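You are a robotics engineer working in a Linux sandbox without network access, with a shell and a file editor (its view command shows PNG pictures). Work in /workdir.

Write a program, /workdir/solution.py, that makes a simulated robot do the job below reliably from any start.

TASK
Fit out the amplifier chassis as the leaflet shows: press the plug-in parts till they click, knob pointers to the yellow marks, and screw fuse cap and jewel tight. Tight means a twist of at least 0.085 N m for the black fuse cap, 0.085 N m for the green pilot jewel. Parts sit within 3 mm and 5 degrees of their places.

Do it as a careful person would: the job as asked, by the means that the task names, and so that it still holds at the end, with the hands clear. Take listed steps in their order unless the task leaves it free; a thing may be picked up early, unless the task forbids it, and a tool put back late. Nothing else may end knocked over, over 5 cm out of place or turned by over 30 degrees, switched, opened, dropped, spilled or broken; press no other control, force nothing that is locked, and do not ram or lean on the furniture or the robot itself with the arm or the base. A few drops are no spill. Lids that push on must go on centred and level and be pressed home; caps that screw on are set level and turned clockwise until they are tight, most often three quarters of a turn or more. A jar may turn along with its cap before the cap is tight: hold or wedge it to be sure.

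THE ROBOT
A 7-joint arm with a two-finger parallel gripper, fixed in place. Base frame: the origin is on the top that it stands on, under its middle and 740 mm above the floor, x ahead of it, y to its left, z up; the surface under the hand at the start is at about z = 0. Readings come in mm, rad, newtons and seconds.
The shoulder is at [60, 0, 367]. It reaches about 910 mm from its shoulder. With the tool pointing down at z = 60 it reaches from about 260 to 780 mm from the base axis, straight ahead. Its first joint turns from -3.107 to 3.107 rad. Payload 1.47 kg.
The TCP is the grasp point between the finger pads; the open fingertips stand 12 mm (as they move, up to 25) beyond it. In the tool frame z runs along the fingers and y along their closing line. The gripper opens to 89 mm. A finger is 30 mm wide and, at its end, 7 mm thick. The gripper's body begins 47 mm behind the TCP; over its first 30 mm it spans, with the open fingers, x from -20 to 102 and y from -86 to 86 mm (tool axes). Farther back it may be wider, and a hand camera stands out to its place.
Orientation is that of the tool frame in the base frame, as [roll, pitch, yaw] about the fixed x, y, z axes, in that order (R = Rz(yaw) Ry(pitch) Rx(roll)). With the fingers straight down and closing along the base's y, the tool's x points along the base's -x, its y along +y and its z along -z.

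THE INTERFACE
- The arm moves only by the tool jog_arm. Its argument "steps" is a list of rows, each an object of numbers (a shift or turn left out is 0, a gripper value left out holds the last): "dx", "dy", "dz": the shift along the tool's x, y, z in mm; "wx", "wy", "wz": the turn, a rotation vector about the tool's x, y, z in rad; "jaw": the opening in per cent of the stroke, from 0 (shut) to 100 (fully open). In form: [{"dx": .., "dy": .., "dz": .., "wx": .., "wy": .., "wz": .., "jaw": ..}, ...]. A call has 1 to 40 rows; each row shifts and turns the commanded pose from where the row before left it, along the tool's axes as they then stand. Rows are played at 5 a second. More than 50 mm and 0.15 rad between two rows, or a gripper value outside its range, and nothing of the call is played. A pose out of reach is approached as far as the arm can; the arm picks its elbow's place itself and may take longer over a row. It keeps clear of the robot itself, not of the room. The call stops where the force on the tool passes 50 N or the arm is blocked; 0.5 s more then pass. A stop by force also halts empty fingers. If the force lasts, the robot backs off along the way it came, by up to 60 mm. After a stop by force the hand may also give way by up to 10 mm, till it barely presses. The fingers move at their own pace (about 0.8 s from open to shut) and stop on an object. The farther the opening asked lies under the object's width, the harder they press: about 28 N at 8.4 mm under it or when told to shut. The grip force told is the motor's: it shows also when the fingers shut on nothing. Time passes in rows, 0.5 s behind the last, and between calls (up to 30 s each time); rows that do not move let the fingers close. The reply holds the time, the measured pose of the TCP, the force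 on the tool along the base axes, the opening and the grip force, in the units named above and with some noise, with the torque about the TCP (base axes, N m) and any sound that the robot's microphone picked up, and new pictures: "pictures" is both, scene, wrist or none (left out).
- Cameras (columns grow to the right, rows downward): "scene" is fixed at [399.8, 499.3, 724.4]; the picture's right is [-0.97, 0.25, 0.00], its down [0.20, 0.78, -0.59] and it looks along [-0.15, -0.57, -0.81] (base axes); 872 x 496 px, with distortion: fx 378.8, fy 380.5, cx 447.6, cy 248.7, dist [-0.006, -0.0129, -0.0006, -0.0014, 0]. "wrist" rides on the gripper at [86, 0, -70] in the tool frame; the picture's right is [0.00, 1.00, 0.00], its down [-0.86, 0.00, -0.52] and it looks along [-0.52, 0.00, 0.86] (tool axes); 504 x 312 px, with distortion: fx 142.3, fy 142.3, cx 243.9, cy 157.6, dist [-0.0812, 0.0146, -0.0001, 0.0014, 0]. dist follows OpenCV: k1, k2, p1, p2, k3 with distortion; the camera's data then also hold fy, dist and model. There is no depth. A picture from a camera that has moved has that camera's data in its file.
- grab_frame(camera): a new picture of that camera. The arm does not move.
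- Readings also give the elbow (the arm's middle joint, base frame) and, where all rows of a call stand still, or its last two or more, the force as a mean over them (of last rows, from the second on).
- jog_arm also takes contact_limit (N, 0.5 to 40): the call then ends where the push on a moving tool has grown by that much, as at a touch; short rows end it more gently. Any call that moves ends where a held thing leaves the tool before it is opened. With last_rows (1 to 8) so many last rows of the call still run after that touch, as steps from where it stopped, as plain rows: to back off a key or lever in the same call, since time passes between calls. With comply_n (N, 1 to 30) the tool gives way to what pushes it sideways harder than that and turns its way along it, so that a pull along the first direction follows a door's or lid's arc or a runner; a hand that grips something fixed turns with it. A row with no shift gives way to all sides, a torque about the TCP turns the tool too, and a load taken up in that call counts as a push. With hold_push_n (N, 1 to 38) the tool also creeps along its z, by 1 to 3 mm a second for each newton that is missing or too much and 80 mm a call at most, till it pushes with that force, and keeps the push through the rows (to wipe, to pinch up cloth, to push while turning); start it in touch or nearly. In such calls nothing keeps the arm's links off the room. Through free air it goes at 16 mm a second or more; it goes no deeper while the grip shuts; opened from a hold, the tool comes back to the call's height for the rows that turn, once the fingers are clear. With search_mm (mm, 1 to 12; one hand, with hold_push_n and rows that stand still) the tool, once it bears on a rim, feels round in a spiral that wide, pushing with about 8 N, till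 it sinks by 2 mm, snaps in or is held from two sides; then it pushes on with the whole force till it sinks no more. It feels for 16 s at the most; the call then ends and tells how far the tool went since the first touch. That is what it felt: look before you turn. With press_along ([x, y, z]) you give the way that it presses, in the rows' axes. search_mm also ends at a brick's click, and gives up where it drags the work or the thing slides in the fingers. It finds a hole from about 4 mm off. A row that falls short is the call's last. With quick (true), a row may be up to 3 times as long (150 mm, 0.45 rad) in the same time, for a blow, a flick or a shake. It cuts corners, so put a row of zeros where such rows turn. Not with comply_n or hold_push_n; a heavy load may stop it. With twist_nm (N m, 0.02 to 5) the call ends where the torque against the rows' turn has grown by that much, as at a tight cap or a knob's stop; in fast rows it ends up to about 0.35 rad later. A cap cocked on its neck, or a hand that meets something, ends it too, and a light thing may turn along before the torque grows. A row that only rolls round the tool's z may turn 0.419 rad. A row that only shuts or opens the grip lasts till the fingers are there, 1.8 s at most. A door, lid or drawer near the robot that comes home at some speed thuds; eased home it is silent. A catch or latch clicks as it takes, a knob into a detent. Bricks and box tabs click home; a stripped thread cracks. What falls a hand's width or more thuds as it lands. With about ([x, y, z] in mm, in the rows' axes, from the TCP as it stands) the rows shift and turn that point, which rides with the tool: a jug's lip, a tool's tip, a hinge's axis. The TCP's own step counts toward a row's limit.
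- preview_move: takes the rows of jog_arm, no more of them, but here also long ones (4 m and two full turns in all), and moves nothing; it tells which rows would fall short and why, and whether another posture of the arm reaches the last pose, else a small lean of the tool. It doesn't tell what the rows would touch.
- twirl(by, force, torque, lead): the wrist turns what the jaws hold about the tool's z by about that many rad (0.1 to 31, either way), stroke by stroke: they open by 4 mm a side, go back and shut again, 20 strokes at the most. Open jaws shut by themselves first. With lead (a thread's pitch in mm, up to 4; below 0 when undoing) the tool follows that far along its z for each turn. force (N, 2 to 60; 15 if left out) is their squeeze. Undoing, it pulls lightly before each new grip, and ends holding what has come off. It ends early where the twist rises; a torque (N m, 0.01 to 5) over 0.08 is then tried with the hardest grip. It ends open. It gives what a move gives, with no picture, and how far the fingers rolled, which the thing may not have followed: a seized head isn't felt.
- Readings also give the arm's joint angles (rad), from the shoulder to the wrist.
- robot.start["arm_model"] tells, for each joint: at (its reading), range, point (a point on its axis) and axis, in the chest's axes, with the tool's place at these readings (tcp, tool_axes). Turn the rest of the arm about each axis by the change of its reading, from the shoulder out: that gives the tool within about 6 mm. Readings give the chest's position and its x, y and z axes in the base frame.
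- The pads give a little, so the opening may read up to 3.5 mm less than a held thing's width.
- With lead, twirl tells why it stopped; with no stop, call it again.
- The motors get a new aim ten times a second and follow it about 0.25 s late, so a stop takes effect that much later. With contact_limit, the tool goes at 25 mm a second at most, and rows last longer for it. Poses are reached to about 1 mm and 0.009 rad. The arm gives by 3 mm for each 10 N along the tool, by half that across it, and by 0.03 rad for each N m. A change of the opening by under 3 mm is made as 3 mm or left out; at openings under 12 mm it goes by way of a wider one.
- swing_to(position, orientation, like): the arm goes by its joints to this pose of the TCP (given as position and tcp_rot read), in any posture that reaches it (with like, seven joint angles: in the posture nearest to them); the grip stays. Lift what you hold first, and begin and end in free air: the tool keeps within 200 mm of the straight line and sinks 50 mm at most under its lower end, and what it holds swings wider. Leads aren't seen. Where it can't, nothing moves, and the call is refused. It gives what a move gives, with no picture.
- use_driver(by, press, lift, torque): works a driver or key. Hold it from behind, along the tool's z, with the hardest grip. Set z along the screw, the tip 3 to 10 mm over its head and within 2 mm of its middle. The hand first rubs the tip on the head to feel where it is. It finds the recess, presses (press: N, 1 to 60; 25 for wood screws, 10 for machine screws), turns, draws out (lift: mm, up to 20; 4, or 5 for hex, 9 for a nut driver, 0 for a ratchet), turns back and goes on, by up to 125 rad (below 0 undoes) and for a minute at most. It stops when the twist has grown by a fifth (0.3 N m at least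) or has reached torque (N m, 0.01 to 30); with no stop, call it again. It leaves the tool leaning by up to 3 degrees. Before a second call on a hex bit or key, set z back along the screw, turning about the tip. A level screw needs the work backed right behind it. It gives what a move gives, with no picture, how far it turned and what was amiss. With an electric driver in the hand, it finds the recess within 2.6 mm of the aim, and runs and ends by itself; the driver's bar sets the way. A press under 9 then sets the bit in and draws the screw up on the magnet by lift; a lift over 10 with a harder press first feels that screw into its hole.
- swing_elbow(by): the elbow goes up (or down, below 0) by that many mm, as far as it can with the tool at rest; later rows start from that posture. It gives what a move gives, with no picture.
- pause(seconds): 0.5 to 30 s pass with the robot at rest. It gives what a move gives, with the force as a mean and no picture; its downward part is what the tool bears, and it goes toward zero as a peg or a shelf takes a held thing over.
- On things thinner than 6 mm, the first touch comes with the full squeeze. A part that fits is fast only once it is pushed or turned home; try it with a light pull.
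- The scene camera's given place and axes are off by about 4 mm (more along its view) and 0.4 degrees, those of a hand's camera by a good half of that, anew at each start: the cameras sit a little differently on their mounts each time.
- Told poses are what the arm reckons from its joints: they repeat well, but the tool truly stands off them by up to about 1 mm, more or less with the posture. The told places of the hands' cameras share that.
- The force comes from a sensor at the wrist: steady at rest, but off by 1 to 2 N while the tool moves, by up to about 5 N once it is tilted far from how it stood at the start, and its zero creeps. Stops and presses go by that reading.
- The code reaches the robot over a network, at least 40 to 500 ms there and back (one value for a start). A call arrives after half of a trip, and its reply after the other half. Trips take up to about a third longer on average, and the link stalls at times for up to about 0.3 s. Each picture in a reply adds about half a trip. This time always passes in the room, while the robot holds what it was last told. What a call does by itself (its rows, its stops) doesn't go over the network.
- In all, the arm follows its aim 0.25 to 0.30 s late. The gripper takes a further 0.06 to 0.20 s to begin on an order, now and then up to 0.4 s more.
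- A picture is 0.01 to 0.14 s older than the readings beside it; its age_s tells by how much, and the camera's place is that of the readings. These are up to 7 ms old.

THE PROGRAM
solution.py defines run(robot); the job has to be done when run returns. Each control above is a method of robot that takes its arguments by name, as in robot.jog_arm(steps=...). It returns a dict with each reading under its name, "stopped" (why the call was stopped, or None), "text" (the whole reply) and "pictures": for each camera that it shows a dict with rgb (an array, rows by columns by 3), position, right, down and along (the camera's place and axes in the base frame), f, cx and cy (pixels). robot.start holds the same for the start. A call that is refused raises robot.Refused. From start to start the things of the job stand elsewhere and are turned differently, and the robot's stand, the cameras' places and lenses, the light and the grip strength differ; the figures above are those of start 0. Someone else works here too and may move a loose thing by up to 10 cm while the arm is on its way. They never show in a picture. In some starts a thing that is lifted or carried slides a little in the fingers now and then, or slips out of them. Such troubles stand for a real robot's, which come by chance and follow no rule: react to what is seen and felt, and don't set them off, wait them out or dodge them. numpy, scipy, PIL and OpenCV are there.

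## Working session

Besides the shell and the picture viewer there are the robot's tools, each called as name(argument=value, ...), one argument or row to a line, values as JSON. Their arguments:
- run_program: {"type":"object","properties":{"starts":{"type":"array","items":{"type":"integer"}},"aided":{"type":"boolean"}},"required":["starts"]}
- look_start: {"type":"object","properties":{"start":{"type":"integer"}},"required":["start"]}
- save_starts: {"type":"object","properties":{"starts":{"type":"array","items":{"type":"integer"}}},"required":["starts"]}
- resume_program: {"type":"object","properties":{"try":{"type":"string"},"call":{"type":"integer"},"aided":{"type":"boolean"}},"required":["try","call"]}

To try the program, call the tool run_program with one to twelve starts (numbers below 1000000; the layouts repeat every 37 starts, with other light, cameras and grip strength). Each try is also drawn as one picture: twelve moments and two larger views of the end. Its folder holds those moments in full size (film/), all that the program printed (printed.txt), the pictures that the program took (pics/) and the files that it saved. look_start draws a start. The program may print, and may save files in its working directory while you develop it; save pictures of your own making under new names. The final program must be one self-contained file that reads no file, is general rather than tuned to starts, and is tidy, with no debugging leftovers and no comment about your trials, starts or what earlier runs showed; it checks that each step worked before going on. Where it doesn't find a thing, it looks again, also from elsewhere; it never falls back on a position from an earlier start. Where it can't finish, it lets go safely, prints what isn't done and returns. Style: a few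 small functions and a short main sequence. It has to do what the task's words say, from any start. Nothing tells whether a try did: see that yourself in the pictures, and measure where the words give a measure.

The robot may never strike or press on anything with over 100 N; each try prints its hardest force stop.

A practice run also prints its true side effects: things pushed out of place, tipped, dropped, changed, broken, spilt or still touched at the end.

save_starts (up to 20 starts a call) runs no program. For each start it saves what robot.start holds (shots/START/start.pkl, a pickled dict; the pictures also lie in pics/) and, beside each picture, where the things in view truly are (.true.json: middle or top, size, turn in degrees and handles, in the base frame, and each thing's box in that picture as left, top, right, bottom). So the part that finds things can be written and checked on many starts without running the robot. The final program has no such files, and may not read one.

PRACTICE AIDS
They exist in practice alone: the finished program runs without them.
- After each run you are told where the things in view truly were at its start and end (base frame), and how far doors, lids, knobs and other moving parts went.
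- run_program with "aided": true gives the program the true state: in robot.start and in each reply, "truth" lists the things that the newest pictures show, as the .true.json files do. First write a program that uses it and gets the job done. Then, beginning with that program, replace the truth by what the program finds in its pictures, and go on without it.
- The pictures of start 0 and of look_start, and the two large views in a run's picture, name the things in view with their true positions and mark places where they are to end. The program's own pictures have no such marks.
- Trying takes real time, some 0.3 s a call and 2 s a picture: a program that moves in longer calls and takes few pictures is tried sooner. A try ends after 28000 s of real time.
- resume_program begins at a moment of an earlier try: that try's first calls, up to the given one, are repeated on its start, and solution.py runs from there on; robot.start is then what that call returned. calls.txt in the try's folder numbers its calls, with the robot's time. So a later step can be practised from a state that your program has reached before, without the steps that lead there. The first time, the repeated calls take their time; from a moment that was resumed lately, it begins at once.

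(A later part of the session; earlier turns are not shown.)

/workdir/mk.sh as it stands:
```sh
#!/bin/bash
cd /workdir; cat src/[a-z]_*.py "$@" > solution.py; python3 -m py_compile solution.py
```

```bash
cd /workdir && cat src/e_parts.py src/f_bench.py src/d_chassis.py; cat spy.py; cat cfg.py; cat mock.py
```

```text
# ---------------------------------------------------------------- the parts


class Kind:
    """A round part. profile gives its radius at some heights over its foot; grip is the height down to which the
    fingers reach when it is fitted, tilt that of its axis when it lies, sunk its depth in a block's hole,
    and rise how far it is lifted to clear its socket."""

    def __init__(self, name, profile, grip, tilt=90, sunk=0, rise=42):
        self.name, self.grip, self.tilt, self.sunk, self.rise = name, grip, np.radians(tilt), sunk, rise
        self.corners = vec((0, 0), *profile, (profile[-1][0], 0))
        self.length, self.radius = self.corners.max(0)
        self.spans = [(a[0], b[0], max(a[1], b[1])) for a, b in zip(self.corners, self.corners[1:]) if b[0] > a[0]]
        heights = np.r_[self.corners[1:-1, 0], np.linspace(0.01, self.length - 0.01, 2 + int(self.length / 14))]
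        radii = np.r_[self.corners[1:-1, 1], np.interp(heights[len(profile):], *self.corners.T)]
        self.skin = (heading(np.arange(12) * np.pi / 6)[:, None] * radii[:, None]
                     + np.outer(heights - self.length / 2, UP)).reshape(-1, 3)

    def drop(self, axes):
        """How far its lowest point lies under its middle."""
        rise = axes[..., 2:]
        return (self.corners[:, 1] * np.sqrt(np.abs(1 - rise ** 2)) - (self.corners[:, 0] - self.length / 2) * rise).max(-1)

    @functools.cache
    def surface(self, count):
        """Points spread over the part as it shows from +x, measured from its middle, and their normals,
        which are as long as the area that they stand for."""
        steps, t = np.diff(self.corners, axis=0), (np.arange(400) + 0.5) / 400
        line, slope = self.corners[:-1, None] + t[:, None] * steps[:, None], unit(steps)
        facing = np.where(np.abs(slope[:, 1]) < 0.15, 0.5, 1)
        area = np.cumsum(2 * np.pi * line[..., 1] * (facing * norm(steps))[:, None] / len(t))
        piece, i = np.divmod(np.searchsorted(area, (np.arange(count) + 0.5) / count * area[-1]), len(t))
        outward = heading(wrap(2.39996 * np.arange(count)) * facing[piece])
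        points = outward * line[piece, i, 1:] + np.outer(line[piece, i, 0] - self.length / 2, UP)
        normals = outward * slope[piece, :1] - np.outer(slope[piece, 1], UP)
        return np.float32(points), np.float32(normals * area[-1] / count)


KINDS = OUTPUT_VALVE, RECTIFIER_VALVE, CAPACITOR, PREAMP_VALVE, CAN, LINK_PLUG, CARTRIDGE, FUSE_CAP, BULB, JEWEL, KNOB = (
    Kind("output valve", [(0, 9.5), (12, 9.5), (12, 16), (36, 16), (78, 15.3), (88, 11), (93, 1)], 55, sunk=12),
    Kind("rectifier valve", [(0, 9.5), (12, 9.5), (12, 16), (36, 16), (45, 14.5), (66, 18.7), (86, 14), (95, 10), (99, 1)],
         54, tilt=86, sunk=12),
    Kind("capacitor", [(0, 15), (62, 15)], 38),
    Kind("preamp valve", [(0, 6), (7, 6), (8, 10.5), (46, 10.5), (53, 7), (59, 1)], 24, sunk=7),
    Kind("screening can", [(0, 14.4), (64, 14.4)], 40, rise=78),
    Kind("link plug", [(0, 6), (7, 6), (7, 12), (25, 12)], 11, sunk=7),
    Kind("fuse", [(0, 3.2), (32, 3.2)], 21.5, sunk=13),
    Kind("fuse cap", [(0, 10.3), (28, 10.3)], 10),
    Kind("pilot bulb", [(0, 4.5), (12, 4.5), (17, 5.4), (22, 4), (24, 1)], 14, sunk=12),
    Kind("jewel", [(0, 12.4), (17, 12.4), (22, 11), (27, 7), (29, 1)], 6),
    Kind("knob", [(0, 14), (3, 14), (3, 11.3), (19, 10.5)], 6, tilt=99))


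class Part:
    def __init__(self, kind, middle, axis=UP):
        self.kind, self.middle, self.axis, self.sureness = kind, middle, axis, 1.0

    def at(self, height):
        return self.middle + np.multiply.outer(height - self.kind.length / 2, self.axis)

    def solids(self):
        return [Cylinder(self.at(low), self.axis, high - low, radius) for low, high, radius in self.kind.spans]

    def hull(self):
        return self.middle + self.kind.skin @ frame(self.axis, SKEW).T

    def balls(self):
        radius = min(self.kind.radius, self.kind.length / 2)
        return np.c_[self.at(np.linspace(radius, self.kind.length - radius, 5)), np.full(5, self.kind.radius)]


# In the leaflet's order: the kind, its sockets, the height of its foot when it is home and that under which
# it has entered, and the push that it is given in the fingers.
LEAFLET = [(OUTPUT_VALVE, OUTPUTS, 53.5, 60.5, 26), (RECTIFIER_VALVE, [RECTIFIER], 53.5, 60.5, 26),
           (CAPACITOR, CLAMPS, 51.6, 61, 12), (PREAMP_VALVE, PREAMPS, 52.4, 58.2, 26), (CAN, PREAMPS, 51.1, 55.5, 8),
           (LINK_PLUG, [LINK], 53, 58.3, 26), (CARTRIDGE, [FUSE], 51.5, 57, 0), (FUSE_CAP, [FUSE], 61.0, 66.5, 0),
           (BULB, [PILOT], 52.1, 59, 26), (JEWEL, [PILOT], 56.8, 62.5, 0), (KNOB, SHAFTS, 54.1, 63, 0)]

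# ---------------------------------------------------------------- the bench round the chassis

BLOCK_TOP, BLOCK_HALF = 18.0, vec(85, 125)
HOLES = [[(PREAMP_VALVE, x, 28, 7.5) for x in (-57, 0, 57)],
         [(OUTPUT_VALVE, -57, 92, 11), (OUTPUT_VALVE, 0, 92, 11), (RECTIFIER_VALVE, 57, 92, 11),
          (LINK_PLUG, -57, -33, 7.5), (CARTRIDGE, -57, -93, 4), (BULB, 0, -93, 5.3)]]


class Heap:
    """A crumpled cloth, given by a mask of its footprint over a grid of 4 mm from corner."""

    def __init__(self, mask, place, corner):
        self.place, self.corner = place, corner
        self.map = 4 * (cv2.distanceTransform(1 - mask, cv2.DIST_L2, 5) - cv2.distanceTransform(mask, cv2.DIST_L2, 5))
        cells = place.put(np.c_[12 * np.argwhere(mask[::3, ::3])[:, ::-1] + corner, np.full(mask[::3, ::3].sum(), 18)])
        self.balls = np.c_[cells, np.full(len(cells), 9)]
        self.centre, self.half = cells.mean(0), np.ptp(cells, axis=0) * 0.7 + 80 * UP

    def distance(self, points):
        cells = np.clip((self.place.take(points)[..., :2] - self.corner) / 4, 0, vec(*self.map.shape[::-1]) - 1)
        return np.maximum(sample(self.map, cells) + np.maximum(points[..., 2] - 30, 0) / 2, points[..., 2] - 105)


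def fit_border(image, axes, corner, start, half, edges):
    """The place of a rectangle that is lighter than its surroundings in a map with 2 mm cells from corner.
    edges are the outward directions of its sides, each as often as it counts."""
    t = np.linspace(-0.97, 0.97, 40)[:, None]
    rim = np.concatenate([(edge + t * vec(-edge[1], edge[0])) * half for edge in vec(*edges)])
    outward = np.repeat(vec(*edges), len(t), 0)

    def contrast(poses, reach):
        R = turn(2, poses[..., 2])[..., :2, :2]
        values = [sample(image, (poses[..., None, :2] + (rim + k * outward) @ np.swapaxes(R, -1, -2) - corner) / 2)
                  for k in np.linspace(-reach, reach, 6)]
        return np.tanh(sum(values[:3]) - sum(values[3:])).mean(-1)

    poses = vec(*start, 0) + grid([-20, 20], [-60, -20, 20, 60], [0])
    for reach in (25, 8, 3):
        poses, scores = climb(lambda x: contrast(x, reach), poses, vec(0.6, 0.6, 0.003) * reach)
    if scores.max() < 0.15:
        raise Trouble("the things round the chassis can't be made out")
    x, y, yaw = poses[scores.argmax()]
    return Place(*axes.at(x, y, 0)[:2], axes.pose[2] + yaw)


def leaflet_solids(front):
    """The tent-shaped leaflet whose front edge lies along the x of this place."""
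    lean = turn(0, np.radians(-29))
    return [Box(front.put(lean @ vec(0, 6, 152)), (218, 8, 155), front.R @ lean), front.box((0, 150, 55), (218, 88, 55))]


class Bench:
    """What stands on the table besides the parts: the chassis, two blocks, the leaflet and cloths."""

    def __init__(self, views, chassis):
        self.chassis, corner = chassis, vec(-680, -300)
        points = chassis.put(sheet(np.arange(corner[0], 680, 2), np.arange(corner[1], 460, 2), BLOCK_TOP))
        faces = overhead(views, BLOCK_FACE, points)
        self.blocks = [fit_border(faces, chassis, corner, (x, 20), BLOCK_HALF, [(1, 0), (-1, 0), (0, 1), (0, -1)])
                       for x in (-310, 310)]
        front = fit_border(overhead(views, PRINT, points), chassis, corner, (0, 195), vec(216, 8), [(1, 0), (-1, 0)] + [(0, -1)] * 6)
        self.leaflet = leaflet_solids(Place(*front.at(0, -17, 0)[:2], front.pose[2]))
        self.body = [chassis.box((0, 0, DECK / 2), (190, 100, DECK / 2)), chassis.box((-151, 65, 74), (28, 29, 24)),
                     chassis.box((148, 65, 77), (35, 31, 25))]
        points = points[::2, ::2]
        apart = clearance(np.dstack([points, 0 * points[..., 0]])[..., None, :], self.leaflet + self.body + STAND) > 5
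        mask = cv2.morphologyEx(np.uint8(apart & (overhead(views, CLOTH, points) > 0.3)), cv2.MORPH_OPEN, disc(2))
        count, labels, stats, _ = cv2.connectedComponentsWithStats(mask)
        self.cloths = [Heap(cv2.morphologyEx(cv2.dilate(np.uint8(labels == i), disc(2)), cv2.MORPH_CLOSE, disc(8)), chassis, corner)
                       for i in range(1, count) if stats[i, 4] > 400]
        self.slabs = [block.box((0, 0, BLOCK_TOP / 2), (*BLOCK_HALF, BLOCK_TOP / 2)) for block in self.blocks]
        self.holes = [(kind, block.at(x, y, BLOCK_TOP), radius)
                      for block, holes in zip(self.blocks, HOLES) for kind, x, y, radius in holes]
        self.holes += [(kind, chassis.at(*socket, home + 1.5 + kind.sunk), 0) for kind, sockets, home, *_ in LEAFLET for socket in sockets]
        self.sockets = [Cylinder(chassis.at(x, y, DECK), UP, height, radius) for places, height, radius in (
            (PREAMPS + [LINK], 8, 13), (OUTPUTS + [RECTIFIER], 13, 18), (CLAMPS, 14, 19), (SHAFTS, 17, 5),
            ([PILOT], 11, 11), ([FUSE], 18, 9)) for x, y in places]
        self.solids = self.body + self.slabs + self.leaflet + self.cloths
        self.ground = np.zeros((1000, 1000), np.float32)
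        for solid in self.slabs + self.body + self.sockets:
            rim = solid.hull() - 1.5 * np.sign((solid.hull() - solid.centre) @ chassis.R) @ chassis.R.T
            corners = cv2.convexHull(np.int32(8 * (rim[:, :2] + 1000)))
            cv2.fillConvexPoly(self.ground, corners, solid.hull()[:, 2].max(), cv2.LINE_8, 4)

    def level(self, points):
        """The height of what lies under the points: table, block or chassis."""
        return sample(self.ground, (points[..., :2] + 1000) / 2)

    def headroom(self, view):
        """For each pixel, 255 less the height under which the bench's fittings or the hand hide things."""
        image = np.full_like(view.clear, 255)
        for solid in sorted(self.slabs + self.body + self.sockets, key=lambda solid: solid.hull()[:, 2].max()):
            hull = solid.hull()
            image[view.outline(hull[hull[:, 2] > hull[:, 2].max() - 0.1])] = 255 - hull[:, 2].max()
        return image * view.clear

    def free_spots(self, near, solids):
        """Places on the table with room for a part and the hand, the best first."""
        spots = self.chassis.put(grid(np.arange(-500, 501, 20), np.arange(-190, 171, 20), [0]))
        room = clearance(np.c_[spots + 10 * UP, np.zeros(len(spots))][:, None], solids + STAND, 90)
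        merit = room - 0.04 * norm(spots - near) - 0.2 * np.abs(norm(spots - SHOULDER * (1, 1, 0)) - 480)
        return spots[room > 52][thinned(spots[room > 52], merit[room > 52], 50, 8)]

# ---------------------------------------------------------------- the chassis

DECK = 52.0
PREAMPS = [(-155, -2), (-100, -2), (-45, -2)]
OUTPUTS, RECTIFIER = [(-68, 65), (-3, 65)], (64, 65)
CLAMPS, LINK = [(22, -4), (87, -4)], (152, -10)
SHAFTS, PILOT, FUSE = [(-155, -70), (-100, -70), (-45, -70), (10, -70)], (85, -70), (152, -70)


def ring(inner, outer):
    return lambda x, y: np.abs(np.hypot(x, y) - (inner + outer) / 2) < (outer - inner) / 2, outer + 3, outer + 3


def word(width):
    return lambda x, y: (np.abs(x) < width / 2) & (np.abs(y) < 2.25), width / 2 + 3, 5.25


ARROW = lambda x, y: (y < 3) & (np.abs(x) < (y + 6) / 2), 7.5, 7.5
MARKS = ([(vec(x, y, DECK + 7.3), ring(6.5, 13)) for x, y in PREAMPS]
         + [(vec(x, y, DECK + 12.6), ring(10, 17.5)) for x, y in OUTPUTS]
         + [(vec(x, y, DECK + 14), ring(15.7, 18.5)) for x, y in CLAMPS]
         + [(vec(x, y + 22.05, DECK), ARROW) for x, y in SHAFTS]
         + [(vec(x - 0.55, y - below, DECK), word(width)) for (x, y), below, width in zip(
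             PREAMPS + OUTPUTS + [RECTIFIER, LINK] + SHAFTS + [PILOT, FUSE],
             [22.9] * 3 + [24.95] * 3 + [21.3] + [21.05] * 6, (27, 27, 27, 26, 26, 31, 14, 17, 19, 28, 29, 18, 17))])


def rough_chassis(views):
    """The chassis' place from pictures taken high above it, or None. Its back is toward the leaflet."""
    cells = sheet(np.arange(-500, 900, 4.0), np.arange(-800, 800, 4.0), DECK)
    deck = cv2.morphologyEx(np.uint8(overhead(views, DECK_TOP, cells) > 0.5), cv2.MORPH_OPEN, disc(2))
    deck = cv2.morphologyEx(cv2.morphologyEx(deck, cv2.MORPH_CLOSE, disc(3)), cv2.MORPH_OPEN, disc(4))
    count, labels, stats, _ = cv2.connectedComponentsWithStats(deck)
    if count < 2:
        return None
    middle, size, angle = cv2.minAreaRect(np.float32(cells[labels == 1 + stats[1:, 4].argmax(), :2]))
    if np.abs(np.sort(size) - (200, 380)).max() > 35:
        return None
    places = [Place(*middle, np.radians(angle + 90 * (size[1] > size[0]) + flip)) for flip in (0, 180)]
    behind = grid(np.arange(-200, 200, 20), np.arange(230, 330, 20), [DECK])
    return max(places, key=lambda place: overhead(views, PRINT, place.put(behind)).mean())


def sight_mark(view, place, mark, reach):
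    """The pixel at which a mark shows within reach mm of where it is expected, or None."""
    (centre, (inside, half_x, half_y)), n = mark, int(2 * reach)
    xs, ys = (np.arange(-int(2 * half) - n, int(2 * half) + n + 1) / 2 for half in (half_x, half_y))
    pixels = view.project(place.put(centre + sheet(xs, ys, 0)))
    blur = 0.8 / min(norm(pixels[0, 1] - pixels[0, 0]), norm(pixels[1, 0] - pixels[0, 0]))
    if blur > 3.6 or sample(view.clear, pixels[n:-n, n:-n]).min() < 1:
        return None
    pattern = cv2.GaussianBlur(inside(*np.meshgrid(xs, ys)).astype(np.float32), (0, 0), blur)[n:-n, n:-n]
    match = cv2.matchTemplate(sample(view.rgb[..., 0].astype(np.float32), pixels), pattern, cv2.TM_CCOEFF_NORMED)
    row, column = np.unravel_index(match.argmax(), match.shape)
    if not (0 < row < 2 * n and 0 < column < 2 * n and match.max() > 0.78):
        return None
    peak = [i - n + (a - c) / (a - 2 * b + c) / 2
            for i, (a, b, c) in ((column, match[row, column - 1:column + 2]), (row, match[row - 1:row + 2, column]))]
    return view.project(place.put(centre + vec(*peak, 0) / 2))


def fit_chassis(views, place, reaches=(4, 2.5), calibrate=False):
    """The chassis' place from its marks, with the camera's mount if asked, and the number of marks that agree."""
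    guess, mount, start = place.pose, views[0].mount, place.pose
    for reach in reaches:
        sights = [[(mark[0], pixel) for mark in MARKS
                   if (pixel := sight_mark(view, Place(*guess), mark, reach)) is not None] for view in views]
        if sum(map(len, sights)) < 3:
            return place, 0

        def misses(x):
            for view in views:
                view.remount(x[3:] if calibrate else mount)
            miss = [view.project(Place(*x[:3]).put(np.array([s[0] for s in seen]))) - [s[1] for s in seen]
                    for view, seen in zip(views, sights) if seen]
            return np.r_[(x[:3] - start) * (0.01, 0.01, 3), x[3:] * vec(0.1, 0.1, 0.1, 50, 50, 50)[:len(x) - 3],
                         np.concatenate(miss).ravel()]

        fit = least_squares(misses, np.r_[guess, views[0].mount] if calibrate else guess, loss="cauchy", f_scale=0.5,
                            x_scale="jac")
        guess, miss = fit.x[:3], misses(fit.x)[len(fit.x):].reshape(-1, 2)
    return Place(*guess), int((norm(miss) < 0.8).sum())

import pickle as _pickle, time as _time, sys as _sys, os as _os, resource as _res, traceback as _tb
np.set_printoptions(precision=1,suppress=True,linewidth=170)
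_S=int(_os.getcwd().split('start')[-1]); _N=[-1]; _T0=_time.time()
_OUT=open('trace.txt','w',buffering=1); _PK=open('spy.pk','wb'); _JOB=[]
exec(open('/workdir/cfg.py').read())
class _Limit(BaseException): pass
def _say(*a): print(f'[{_N[0]}]',*a,file=_OUT)
def _keep(name,a,r,**more):
    r=dict(r,**more); r.pop('text',None)
    if r.get('pictures'): r['pictures']={k:dict(v,rgb=cv2.imencode('.png',v['rgb'])[1]) for k,v in r['pictures'].items() if k=='wrist'}
    _pickle.dump((_N[0],name,a,r),_PK); _PK.flush()
def _belief(s): return ([(p.kind.name,p.middle,p.axis,p.sureness) for p in s.loose],[(p.kind.name,p.middle,p.axis) for p in s.fitted],s.bench and s.bench.chassis.pose)
class _Spy:
    def __init__(s,robot): s._r=robot; s.start=robot.start; s.Refused=robot.Refused; _N[0]+=1; _keep('start',{},robot.start)
    def __getattr__(s,name):
        def call(**a):
            if _time.time()-_T0>60*_MINUTES: raise _Limit
            _N[0]+=1
            try: r=getattr(s._r,name)(**a)
            except s.Refused as e: _keep(name,a,{'refused':str(e)}); _say('REFUSED',name,'' if 'no way' in str(e) else str(e)[:150]); raise
            more=dict(mount=_JOB[0].scene.mount,load=_JOB[0].arm.load,why=[_sys._getframe(k).f_code.co_name for k in(2,3,4,5)],belief=_belief(_JOB[0].scene)) if name=='grab_frame' else {}
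            _keep(name,a,r,wall=_time.time()-_T0,**more); st=r.get('stopped') or ''
            if 'out of reach' in r['text']: _say('~SHORT')
            if 'search_mm' in a: _say('~search',a['search_mm'],np.array(r.get('the tool went since the first touch',0)),r.get('heard',''),'' if 'sank and bears' in st else st[:70])
            elif 'comply_n' in a: _say('~comply',np.array(r['position'])-_JOB[0].arm.p,r.get('heard',''),st[:70])
            elif 'twist_nm' in a: _say(f"~F{norm(vec(*r['contact_force'][:2])):.0f}",'STOP' if st else '',r.get('heard',''))
            elif r.get('heard') or st and 'as much as was asked' not in st: _say('~' if not st and r['heard']=='snap' else '##',r.get('heard',''),st[:90],*([np.array(r['position'])] if st else []))
            return r
        return call
def _d(x):
    if isinstance(x,Part): return f'<{x.kind.name} {x.middle} {"up" if x.axis[2]>.999 else np.round(x.axis,2).tolist()} s{x.sureness:.2f} v{getattr(x,"vote",0):.1f}>'
    if isinstance(x,Seat): return f'[{x.kind.name} {x.socket}]'
    if isinstance(x,Hold): return f'(lean {np.degrees(np.arctan2(x.R[2,0],-x.R[2,2])):.0f} w{x.width:.1f} o{x.opening:.0f} s{getattr(x,"shift","end")} h{getattr(x,"height",0):.0f} r{x.risk:.1f})'
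    if isinstance(x,np.ndarray) and x.shape==(3,3): return f'tilt{np.degrees(np.arccos(-x[2,2])):.0f}'
    if isinstance(x,float): return f'{x:.3f}'
    return str(x)
def _trace(cls,*names):
    for name in names:
        def wrapper(self,*a,_f=getattr(cls,name),_n=name,**k):
            if _n in('take','put','fit','make_room'): _say(_n,*map(_d,a))
            if _n in('insert','press','screw','align','tighten','pull'): _say('~'+_n)
            try: r=_f(self,*a,**k)
            except Trouble as e:
                if not hasattr(e,'said'): e.said=1; _say('!!',_n,e)
                raise
            if _n=='survey': _say('survey',self.bench.chassis.pose.round(3).tolist(),self.bench.chassis.take(self.bench.leaflet[1].centre).round().tolist(),len(self.loose),*('\n      '+_d(p) for p in self.loose))
            elif _n=='examine': _say('examine',_d(r))
            elif _n=='held_sideways': _say(f'~SIDE{int(r)}')
            elif _n=='pointer': _say(f'~ptr{np.degrees(r):.1f}')
            elif _n=='touch_down': _say(f'~T{r:.1f}'); _keep('touch',{},dict(aim=a[0],p=self.arm.p,R=self.arm.R))
            elif _n=='come_to_socket': _say(f'~sh{norm(r):.1f}')
            elif _n=='come_to_turn': _say(f'~stroke{r.angle:.2f}',_d(r.R))
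            if _n in('survey','examine'): _keep('belief',{},dict(belief=_belief(self)))
            return r
        setattr(cls,name,wrapper)
_trace(Job,'take','put','fit','insert','press','screw','align','make_room','come_to_socket','touch_down','feel_top','fetch','recover','tighten','come_to_turn','held_sideways','pull')
_retreat=Arm.retreat
Arm.retreat=lambda self: _say('~retreat') or _retreat(self)
_trace(Scene,'survey','examine','pointer')
_bear=Arm.bear
def _b(self,force,p,R):
    r=_bear(self,force,p,R); d=self.p-p
    if force: _say(f'~{d[2]:.1f}/{self.force[2]:.0f}'+(f'(d{norm(d[:2]):.1f})' if norm(d[:2])>1.5 else ''))
    return r
Arm.bear=_b
_twist=Arm.twist
def _t(self,c): r=_twist(self,c); _say(f'~{100*r:.0f}'); return r
Arm.twist=_t
_init=Job.__init__
def _new(self,robot): _init(self,robot); _JOB.append(self); _setup(self)
Job.__init__=_new
_run=run
def run(robot):
    global print
    _p=print
    try: _run(_Spy(robot))
    except _Limit: _say('!! LIMIT'); print('LIMIT')
    except Exception: _say('!! CRASH',_tb.format_exc()); print('CRASH')
    finally: _say('end',f'{(_time.time()-_T0)/60:.0f} min, cpu {_time.process_time():.0f} s, rss {_res.getrusage(0).ru_maxrss//1024} MB')
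_MINUTES=170
def _setup(job):
    fit=job.fit
    job.fit=lambda seat: fit(seat) or True
ATTEMPTS=7
# kinematic stand-in for the robot, with oracle perception: tests planning and routing only
import sys,collections,copy
exec(open('/workdir/dev.py').read())
START=pickle.load(open(sorted(glob.glob('shots/*/start.pkl'))[0],'rb'))
STAT=collections.Counter(); LOG=[]
class Mock:
    class Refused(Exception): pass
    def __init__(s):
        s.start=START; s.q=vec(*START['joint angles']); s.lim=np.array(START['arm_model']['range']).T; s.open=88.9; s.width=0; s.n=0
    def reply(s):
        p,R,_=forward(s.q); s.n+=1
        return {'joint angles':s.q.tolist(),'position':p.tolist(),'tcp_rot':Rotation.from_matrix(R).as_euler('xyz').tolist(),'opening':s.open,'contact_force':[0,0,0],'ft_torque':[0,0,0],'stopped':None,'text':s.text}
    def jog_arm(s,steps,about=None,**o):
        p,R,_=forward(s.q); s.text=''; c=vec(*(about or (0,0,0)))
        for r in steps:
            if 'jaw' in r: s.open=max(r['jaw']*.889,s.width)
            if 'dx' not in r: continue
            R2=R@rotation(vec(r['wx'],r['wy'],r['wz'])); p=p+R@(c+vec(r['dx'],r['dy'],r['dz']))-R2@c; R=R2
            for _ in range(8):
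                p1,R1,_=forward(s.q); e=np.r_[(p-p1)/300,rotvec(R@R1.T)]
                if norm(e)<5e-4: break
                J=jacobian(s.q); w=np.clip(np.minimum(s.q-s.lim[0],s.lim[1]-s.q)/.3,.02,1)
                dq=w*(J.T@np.linalg.solve((J*w)@J.T+1e-4*np.eye(6),e)); s.q=np.clip(s.q+dq*min(1,.3/norm(dq)),s.lim[0]+.02,s.lim[1]-.02)
            else:
                if norm(e)>.01: s.text='out of reach'; STAT['short']+=1; break
        return s.reply()
    def swing_to(s,like,**o): STAT['legs']+=1; STAT['rad']+=norm(s.q-like); s.q=vec(*like); s.text=''; return s.reply()
def world(s): return pickle.load(open(f'data/{s}_bench.pk','rb')),labs(s)[0]
class View:
    mount=np.zeros(6)
    def __init__(s,pic=None):
        if pic: s.told_p=vec(*pic['position']); s.told_R=vec(pic['right'],pic['down'],pic['along']).T
class Search:
    def __init__(s,views,bench,known=()): s.known=known; STAT['1view']+=len(views)<2
    def find(s,kind,count,area):
        P=[p for p in TRUE if p.kind is kind and p not in s.known and norm((area-p.middle)[:,:2]).min()<8]
        return sorted(P,key=lambda p:norm((area.mean(0)-p.middle)[:2]))[:count]
rough_chassis=lambda v:BENCH.chassis
fit_chassis=lambda v,*a,**k:(BENCH.chassis,30)
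_Bench=Bench
Scene.mask=lambda s,v:v; Scene.snap=lambda s:View(); Scene.shows=lambda *a:True
PTR=[]
def _ptr(s,v,top): return PTR.pop() if PTR else 0.
Scene.pointer=_ptr
def wrapf(cls,name):
    def deco(g): f=getattr(cls,name); setattr(cls,name,lambda *a,**k:g(f,*a,**k))
    return deco
@wrapf(Job,'take')
def _(f,j,part,hold,p,R):
    j.arm.robot.width=hold.width; 
    LOG.append(f'take {part.kind.name} {part.middle.round()} tilt{np.degrees(np.arccos(-R[2,2])):.0f}')
    try: f(j,part,hold,p,R)
    finally:
        if j.taken: TRUE.remove(part)
    STAT['takes']+=1
    if DROP and CHANCE.random()<DROP: drop(j,part)
def scatter(j,kind,near,sd):
    for _ in range(999):
        a=heading(CHANCE.uniform(0,7))*np.sin(kind.tilt)+UP*np.cos(kind.tilt); m=near*(1,1,0)+sd*CHANCE.normal(size=3)*(1,1,0); x=BENCH.chassis.take(m)
        lv=float(BENCH.level(m)); new=Part(kind,m+UP*(kind.drop(a)+(lv if lv in(0,18,52) else 999)),a)
        if abs(x[0])<600 and -200<x[1]<200 and new.middle[2]<99 and clearance(new.balls()+(0,0,1,0),j.scene.solids())>-1: return new
def drop(j,part):
    new=scatter(j,part.kind,part.middle+CHANCE.random()*(BENCH.chassis.at(0,0,0)-part.middle),50); TRUE.append(new); STAT['drops']+=1
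    LOG.append(f'drop {new.middle.round()} {BENCH.chassis.take(new.middle).round()}'); j.arm.robot.width=0; j.arm.robot.open=0; raise Trouble('dropped')
@wrapf(Job,'put')
def _(f,j,part,*a,**k):
    try: f(j,part,*a,**k)
    finally:
        if not j.taken: TRUE.append(part)
@wrapf(Job,'let_go')
def _(f,j): j.arm.robot.width=0; f(j)
def _touch(j,p,R): j.arm.go(p,R); return 0.
Job.touch_down=_touch
def _bear(j,most,p,R): j.arm.clicked=most>20
Job.bear_down=_bear
@wrapf(Job,'grip')
def _(f,j,*a): j.arm.robot.width=j.way_out[0].width; f(j,*a); j.arm.robot.width=0
@wrapf(Job,'align')
def _(f,j,*a): PTR[:]=[1.,-2.]; f(j,*a)
def _screw(j,seat):
    st=j.come_to_turn(seat,-2.); j.grip(seat,st); j.arm.roll(st.angle,st.centre,.08); j.release(); j.grip(seat,st); j.release(); j.come_away(); j.feel_top(seat); j.come_away()
Job.screw=_screw
@wrapf(Arm,'route')
def _(f,arm,goal,solids):
    t=time.time(); r=f(arm,goal,solids); STAT['routes']+=1; STAT['troute']+=time.time()-t
    if not r: STAT['noroute']+=1; FAIL.append((arm.q,goal,solids,arm.opening,arm.load))
    return r
@wrapf(Arm,'retreat')
def _(f,arm): STAT['retreat']+=1; f(arm)
FAIL=[]; DROP=float(os.environ.get('DROP',0)); _print=print
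def print(*a): LOG.append(' '.join(a)); NOTES.append(' '.join(a)[17:])
def sim(s,seed=0):
    global BENCH,TRUE,Bench,CHANCE,NOTES,JOB
    Bench=_Bench; BENCH,TRUE=world(s); Bench=lambda *a:BENCH; CHANCE=np.random.default_rng(seed); STAT.clear(); NOTES=[]; LOG.clear(); t=time.time()
    for p in TRUE:
        if p.axis[2]>.98: p.axis=UP
    r=Mock(); JOB=j=Job(r); bad=[]
    for x in j.seats:
        if not j.fit(x): bad.append(x.kind.name); break
    _print(s%37,f'{time.time()-t:.0f}s calls {r.n}',{k:round(float(v)) for k,v in STAT.items() if v},'FAILED' if bad else '',*bad,*[f'\n     {n}x {k}' for k,n in collections.Counter(NOTES).items() if 'dropped' not in k],flush=True)
    if bad and DROP: _print('      ',[l for l in LOG if l.startswith('drop')][-1:])
if __name__=='__main__':
    for s in (STARTS[int(sys.argv[1])::2] if len(sys.argv)==2 else map(int,sys.argv[2:])): sim(s,int(os.environ.get('SEED',0)))
    pickle.dump(FAIL,open(f'data/fail{sys.argv[1]}.pk','wb'))
```

```bash
cd /workdir && export OMP_NUM_THREADS=1 OPENBLAS_NUM_THREADS=1 && ./mk.sh && cat dev.py && (timeout 500 python3 mock.py 0 72 > mock72.txt 2>&1 &) ; grep -n -B2 -A8 "can't get at" runs/042_start210/trace.txt | cut -c1-220 | head -80; cat t73.py t74.py t75.py | head -80
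```

```text
import pickle,sys,json,time,glob,os
for f in sorted(glob.glob('/workdir/src/[a-z]_*.py')): exec(compile(open(f).read(),f,'exec'))
from tools_sheet import sheet as tile
np.set_printoptions(precision=2,suppress=True,linewidth=170)
def truth_of(log):
    th={}
    for n,r in log:
        for t in r.get('truth',[]): th[(t['name'],tuple(t['centre']))]=t
    return list(th.values())
CAM_P=vec(86,0,-70); CAM_R=np.array([[0,1,0],[-.857,0,-.515],[-.515,0,.857]]).T
def wview(pic,opening=88.9,mount=np.zeros(6)):
    v=View(pic,mount); R=v.told_R@CAM_R.T; p=v.told_p-R@CAM_P
    v.hide(carried(hand_balls(opening),p,R)); v.clear[int(v.project(p+R@vec(31,0,-48))[1]):]=0
    for s in STAND: v.clear[v.outline(s.hull(),2)]=0
    return v
def crop(v,c,half=30,res=.25,label=None):
    c=np.asarray(c,float); F=frame(c-v.p,np.cross(UP,c-v.p)); g=np.arange(-half,half,res)
    P=c+g[None,:,None]*-F[:,0]+g[:,None,None]*-F[:,1]
    uv=v.project(P).astype(np.float32)
    im=cv2.remap(v.rgb,uv,None,cv2.INTER_CUBIC).clip(0,255).astype(np.uint8)[...,::-1].copy()
    cv2.putText(im,label or f'{norm(c-v.p):.0f} el{np.degrees(np.arcsin(-F[2,2])):.0f}',(2,12),0,.45,(0,255,255)); return im
def ortho(v,c,half=50,res=.4):
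    g=np.arange(-half,half,res); P=np.asarray(c,float)+g[None,:,None]*vec(1,0,0)-g[:,None,None]*vec(0,1,0)
    im=cv2.remap(v.rgb,v.project(P).astype(np.float32),None,cv2.INTER_CUBIC).clip(0,255).astype(np.uint8)[...,::-1].copy()
    n=len(g)//2; cv2.drawMarker(im,(n,n),(0,255,255),0,8); return im
def load(s,run='022'):
    log=pickle.load(open(f'runs/{run}_start{s}/log.pkl','rb'))
    V=[wview(r['pictures']['wrist'],r['tool'][2],mount=log[-1][1]['mount']) for n,r in log if n!='start']
    T=truth_of(log); c=[t for t in T if 'chassis' in t['name']][0]
    ch=fit_chassis(V[:5],Place(*c['centre'][:2],np.radians(c['yaw'])),(9,4,2.5))[0]
    return V,ch,T
GOOD=[0,1,2,4,5,6,7,8,9,10]
ALL=[OUTPUT_VALVE]*2+[RECTIFIER_VALVE]+[CAPACITOR]*2+[PREAMP_VALVE]*3+[CAN]*3+[LINK_PLUG,CARTRIDGE,FUSE_CAP,BULB,JEWEL]+[KNOB]*4
def tkind(t):
    for k in ALL[::-1]:
        if t['name'].endswith(k.name): return k
def draw(v,parts,scale=1):
    im=cv2.resize(v.rgb[...,::-1],None,fx=scale,fy=scale,interpolation=cv2.INTER_CUBIC)
    for p in parts:
        if norm(p.middle-v.p)>450: continue
        px=(v.project(p.hull())+.5)*scale-.5; cv2.polylines(im,[cv2.convexHull(np.int32(px*16))],True,(0,255,0),1,cv2.LINE_AA,4)
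        t=np.int32((v.project(p.at(p.kind.length))+.5)*scale); cv2.circle(im,tuple(t.tolist()),2,(255,0,255),-1); cv2.putText(im,p.kind.name[:3],(int(t[0])+8,int(t[1])),0,.4,(0,255,255))
    return im
def area_of(ch): return ch.put(grid(np.arange(-620,620,5),np.arange(-280,300,5),[0]))
def labels(s,run='022'):
    out=[]
    for n,m,a,t in pickle.load(open(f'runs/{run}_start{s}/labels.pkl','rb')):
        out.append(Part([k for k in ALL if k.name==n][0],m,a)); out[-1].true=t
    return out
STARTS=[s for s in range(37,74) if s!=72]
def data(s,read=False):
    d=pickle.load(open(f'/workdir/data/{s}.pkl','rb')); V=[]
    for x in d['views']: v=View.__new__(View); v.__dict__.update(x); V.append(v); read and v.read()
    return V,Place(*d['ch']),d['T']
KIND={k.name:k for k in ALL}
def labs(s):
    d=pickle.load(open(f'/workdir/data/{s}_labels.pkl','rb')); P=[]
    for n,m,a,t in d['parts']: P.append(Part(KIND[n],m,a)); P[-1].true=t
    return P,d
def save_labs(s,P,d):
    d['parts']=[(p.kind.name,p.middle,p.axis,p.true) for p in P]; pickle.dump(d,open(f'/workdir/data/{s}_labels.pkl','wb'))
def tones(rgb): return np.log(rgb + np.float32(8)) @ np.float32([[-0.6, 0.8, 0], [-0.2, -1.4, 1], [0.8, 0.6, 0]])
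def spy(run):
    f=open(glob.glob(f'/workdir/runs/{run.replace("_","_start")}/spy.pk')[0],'rb'); L=[]
    try:
        while True: L.append(pickle.load(f))
    except (EOFError,pickle.UnpicklingError): return L
def pose(r): return vec(*r['position']),Rotation.from_euler('xyz',r['tcp_rot']).as_matrix()
def picview(r):
    pic=dict(r['pictures']['wrist']); pic['rgb']=cv2.imdecode(pic['rgb'],1); v=View(pic,r.get('mount',np.zeros(6))); return v
156-[459] examine <preamp valve [429.5 494.   10.5] [-0.31, -0.95, 0.0] s0.81 v0.0>
157-[459] make_room <preamp valve [429.5 494.   10.5] [-0.31, -0.95, 0.0] s0.81 v0.0>
158:[459] !! make_room the hand can't get at the preamp valve
159-[466] examine <preamp valve [429.9 494.8  10.5] [-0.27, -0.96, 0.0] s0.78 v0.0>
160-[466] make_room <preamp valve [429.9 494.8  10.5] [-0.27, -0.96, 0.0] s0.78 v0.0>
161:[466] !! make_room the hand can't get at the preamp valve
162-[473] examine <preamp valve [429.7 494.6  10.5] [-0.29, -0.96, 0.0] s0.80 v0.0>
163-[473] make_room <preamp valve [429.7 494.6  10.5] [-0.29, -0.96, 0.0] s0.80 v0.0>
164:[473] !! make_room the hand can't get at the preamp valve
165-[522] survey [307.802, 167.11, 4.737] [1.0, 300.0, 55.0] 13 
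166-      <preamp valve [430.5 496.   10.5] [-0.28, -0.96, 0.0] s0.70 v0.0> 
167-      <screening can [105.9 641.4  32. ] up s0.77 v0.0> 
168-      <screening can [112.5 323.2  32. ] up s0.68 v0.0> 
169-      <screening can [ 429.6 -308.2   32. ] up s0.75 v0.0> 
170-      <link plug [256.3 -73.1  23.5] up s0.73 v0.0> 
171-      <fuse [195.9 -73.1  21. ] up s0.35 v0.0> 
172-      <fuse cap [ 362.  -191.7   28.3] [0.6, 0.8, 0.0] s0.66 v0.0> 
import sys,re,glob,collections,numpy as np
S=collections.defaultdict(list)
for d in sorted(sum([glob.glob(f'runs/{r}_*') for r in sys.argv[1:]],[])):
    t=open(d+'/trace.txt').read()
    for part in re.split(r'\[\d+\] fit \[',t)[1:]:
        name=part.split(' (')[0]
        for ins in part.split('~insert')[1:]:
            ins=re.split(r'!!|examine',ins)[0]
            a,*b=re.split(r'~press|~screw|~align',ins); T=re.findall(r'~T(-?\d+\.\d)',a)
            if len(T)!=1: continue
            se=re.findall(r'~search 3 \[\s*(\S+)\s+(\S+)\s+(\S+)\s*\]',a); be=re.findall(r'~(-?\d+\.\d)/(\d+)',a)
            dz=float(se[0][2]) if se else 0; lat=np.hypot(float(se[0][0]),float(se[0][1])) if se else -1
            end=float(T[0])+dz+(float(be[-1][0]) if be else 0)
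            F=re.findall(r'~T(-?\d+\.\d)',b[-1]) if b else []
            S[name].append((float(T[0]),lat,end,'snap' in a,float(F[0]) if F else np.nan,'SIDE' in a))
for k,v in S.items():
    v=np.array(v,float); h=np.histogram(v[:,0],np.arange(-1,15))[0]; sn=v[:,3]>0
    print(f'{k:16s} n{len(v)} T(-1..14):',*h,'| search',(v[:,1]>=0).sum(),'side',int(v[:,5].sum()),'| snap',sn.sum(),'end',np.percentile(v[sn,2],[5,50,95]).round(1) if sn.any() else '','| nosnap end',np.percentile(v[~sn,2],[5,50,95]).round(1) if (~sn).any() else '','feel',np.nanpercentile(v[:,4],[0,50,100]).round(1) if np.isfinite(v[:,4]).any() else '')
exec(open('t43.py').read().split("if __name__")[0])
L=spy('038_183'); k=[i for i,x in enumerate(L) if x[1]=='belief'][0]; G=[x[3] for x in L[:k] if x[1]=='grab_frame']
V=[vw(dict(r,mount=G[-1]['mount'])) for r in G]; ch=Place(*L[k][3]['belief'][2]); B=Bench(V,ch)
pickle.dump(B,open('data/72_bench.pk','wb'))
P=[Part(KIND[n],m,a) for n,m,a,s in L[k][3]['belief'][0]]
pickle.dump(dict(parts=[(p.kind.name,p.middle,p.axis,None) for p in P]),open('data/72_labels.pkl','wb'))
exec(open('dev.py').read())
START=pickle.load(open(sorted(glob.glob('shots/*/start.pkl'))[0],'rb'))
arm=Arm(SimpleNamespace(start=START)); B=pickle.load(open('data/72_bench.pk','rb')); ch=B.chassis
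seats=[Seat(k,s,*h) for k,ss,*h in LEAFLET for s in ss]
def solids_before(n): return B.solids+B.sockets+STAND+[x for s in seats[:n] for x in Part(s.kind,ch.at(*s.socket,s.home)+UP*s.kind.length/2).solids()]
if __name__=='__main__':
  for n in (15,19):
    s=seats[n]; foot=ch.at(*s.socket,s.home); solids=solids_before(n); print(s.kind.name,foot)
    for lean in (0,-7,7,-14,14,-22,22,-30,30,-38,38,-46,46):
        out=''
        for holds in fitting_holds(s.kind,lean):
            if not len(holds.p): continue
            p,R=holds.on(foot,turn(2,ROLLS[:,None])); gap=holds.gap(p,R,solids); risk=strain(R,gap)
            for row,i in enumerate(risk.argmin(1)):
                if risk[row,i]==np.inf: out+='.'; continue
                c=holds.reach(arm,p[row,i],R[row,i],solids)[1]
                c2=arm.posture_for([(x,R[row,i]) for x in holds.descent(p[row,i])[1:]],solids,holds.opening)[1]
                out+=str(int(c)) if c<np.inf else 'x' if c2==np.inf else 't'
            out+=' '
        print(f'{lean:4d}',out)
```

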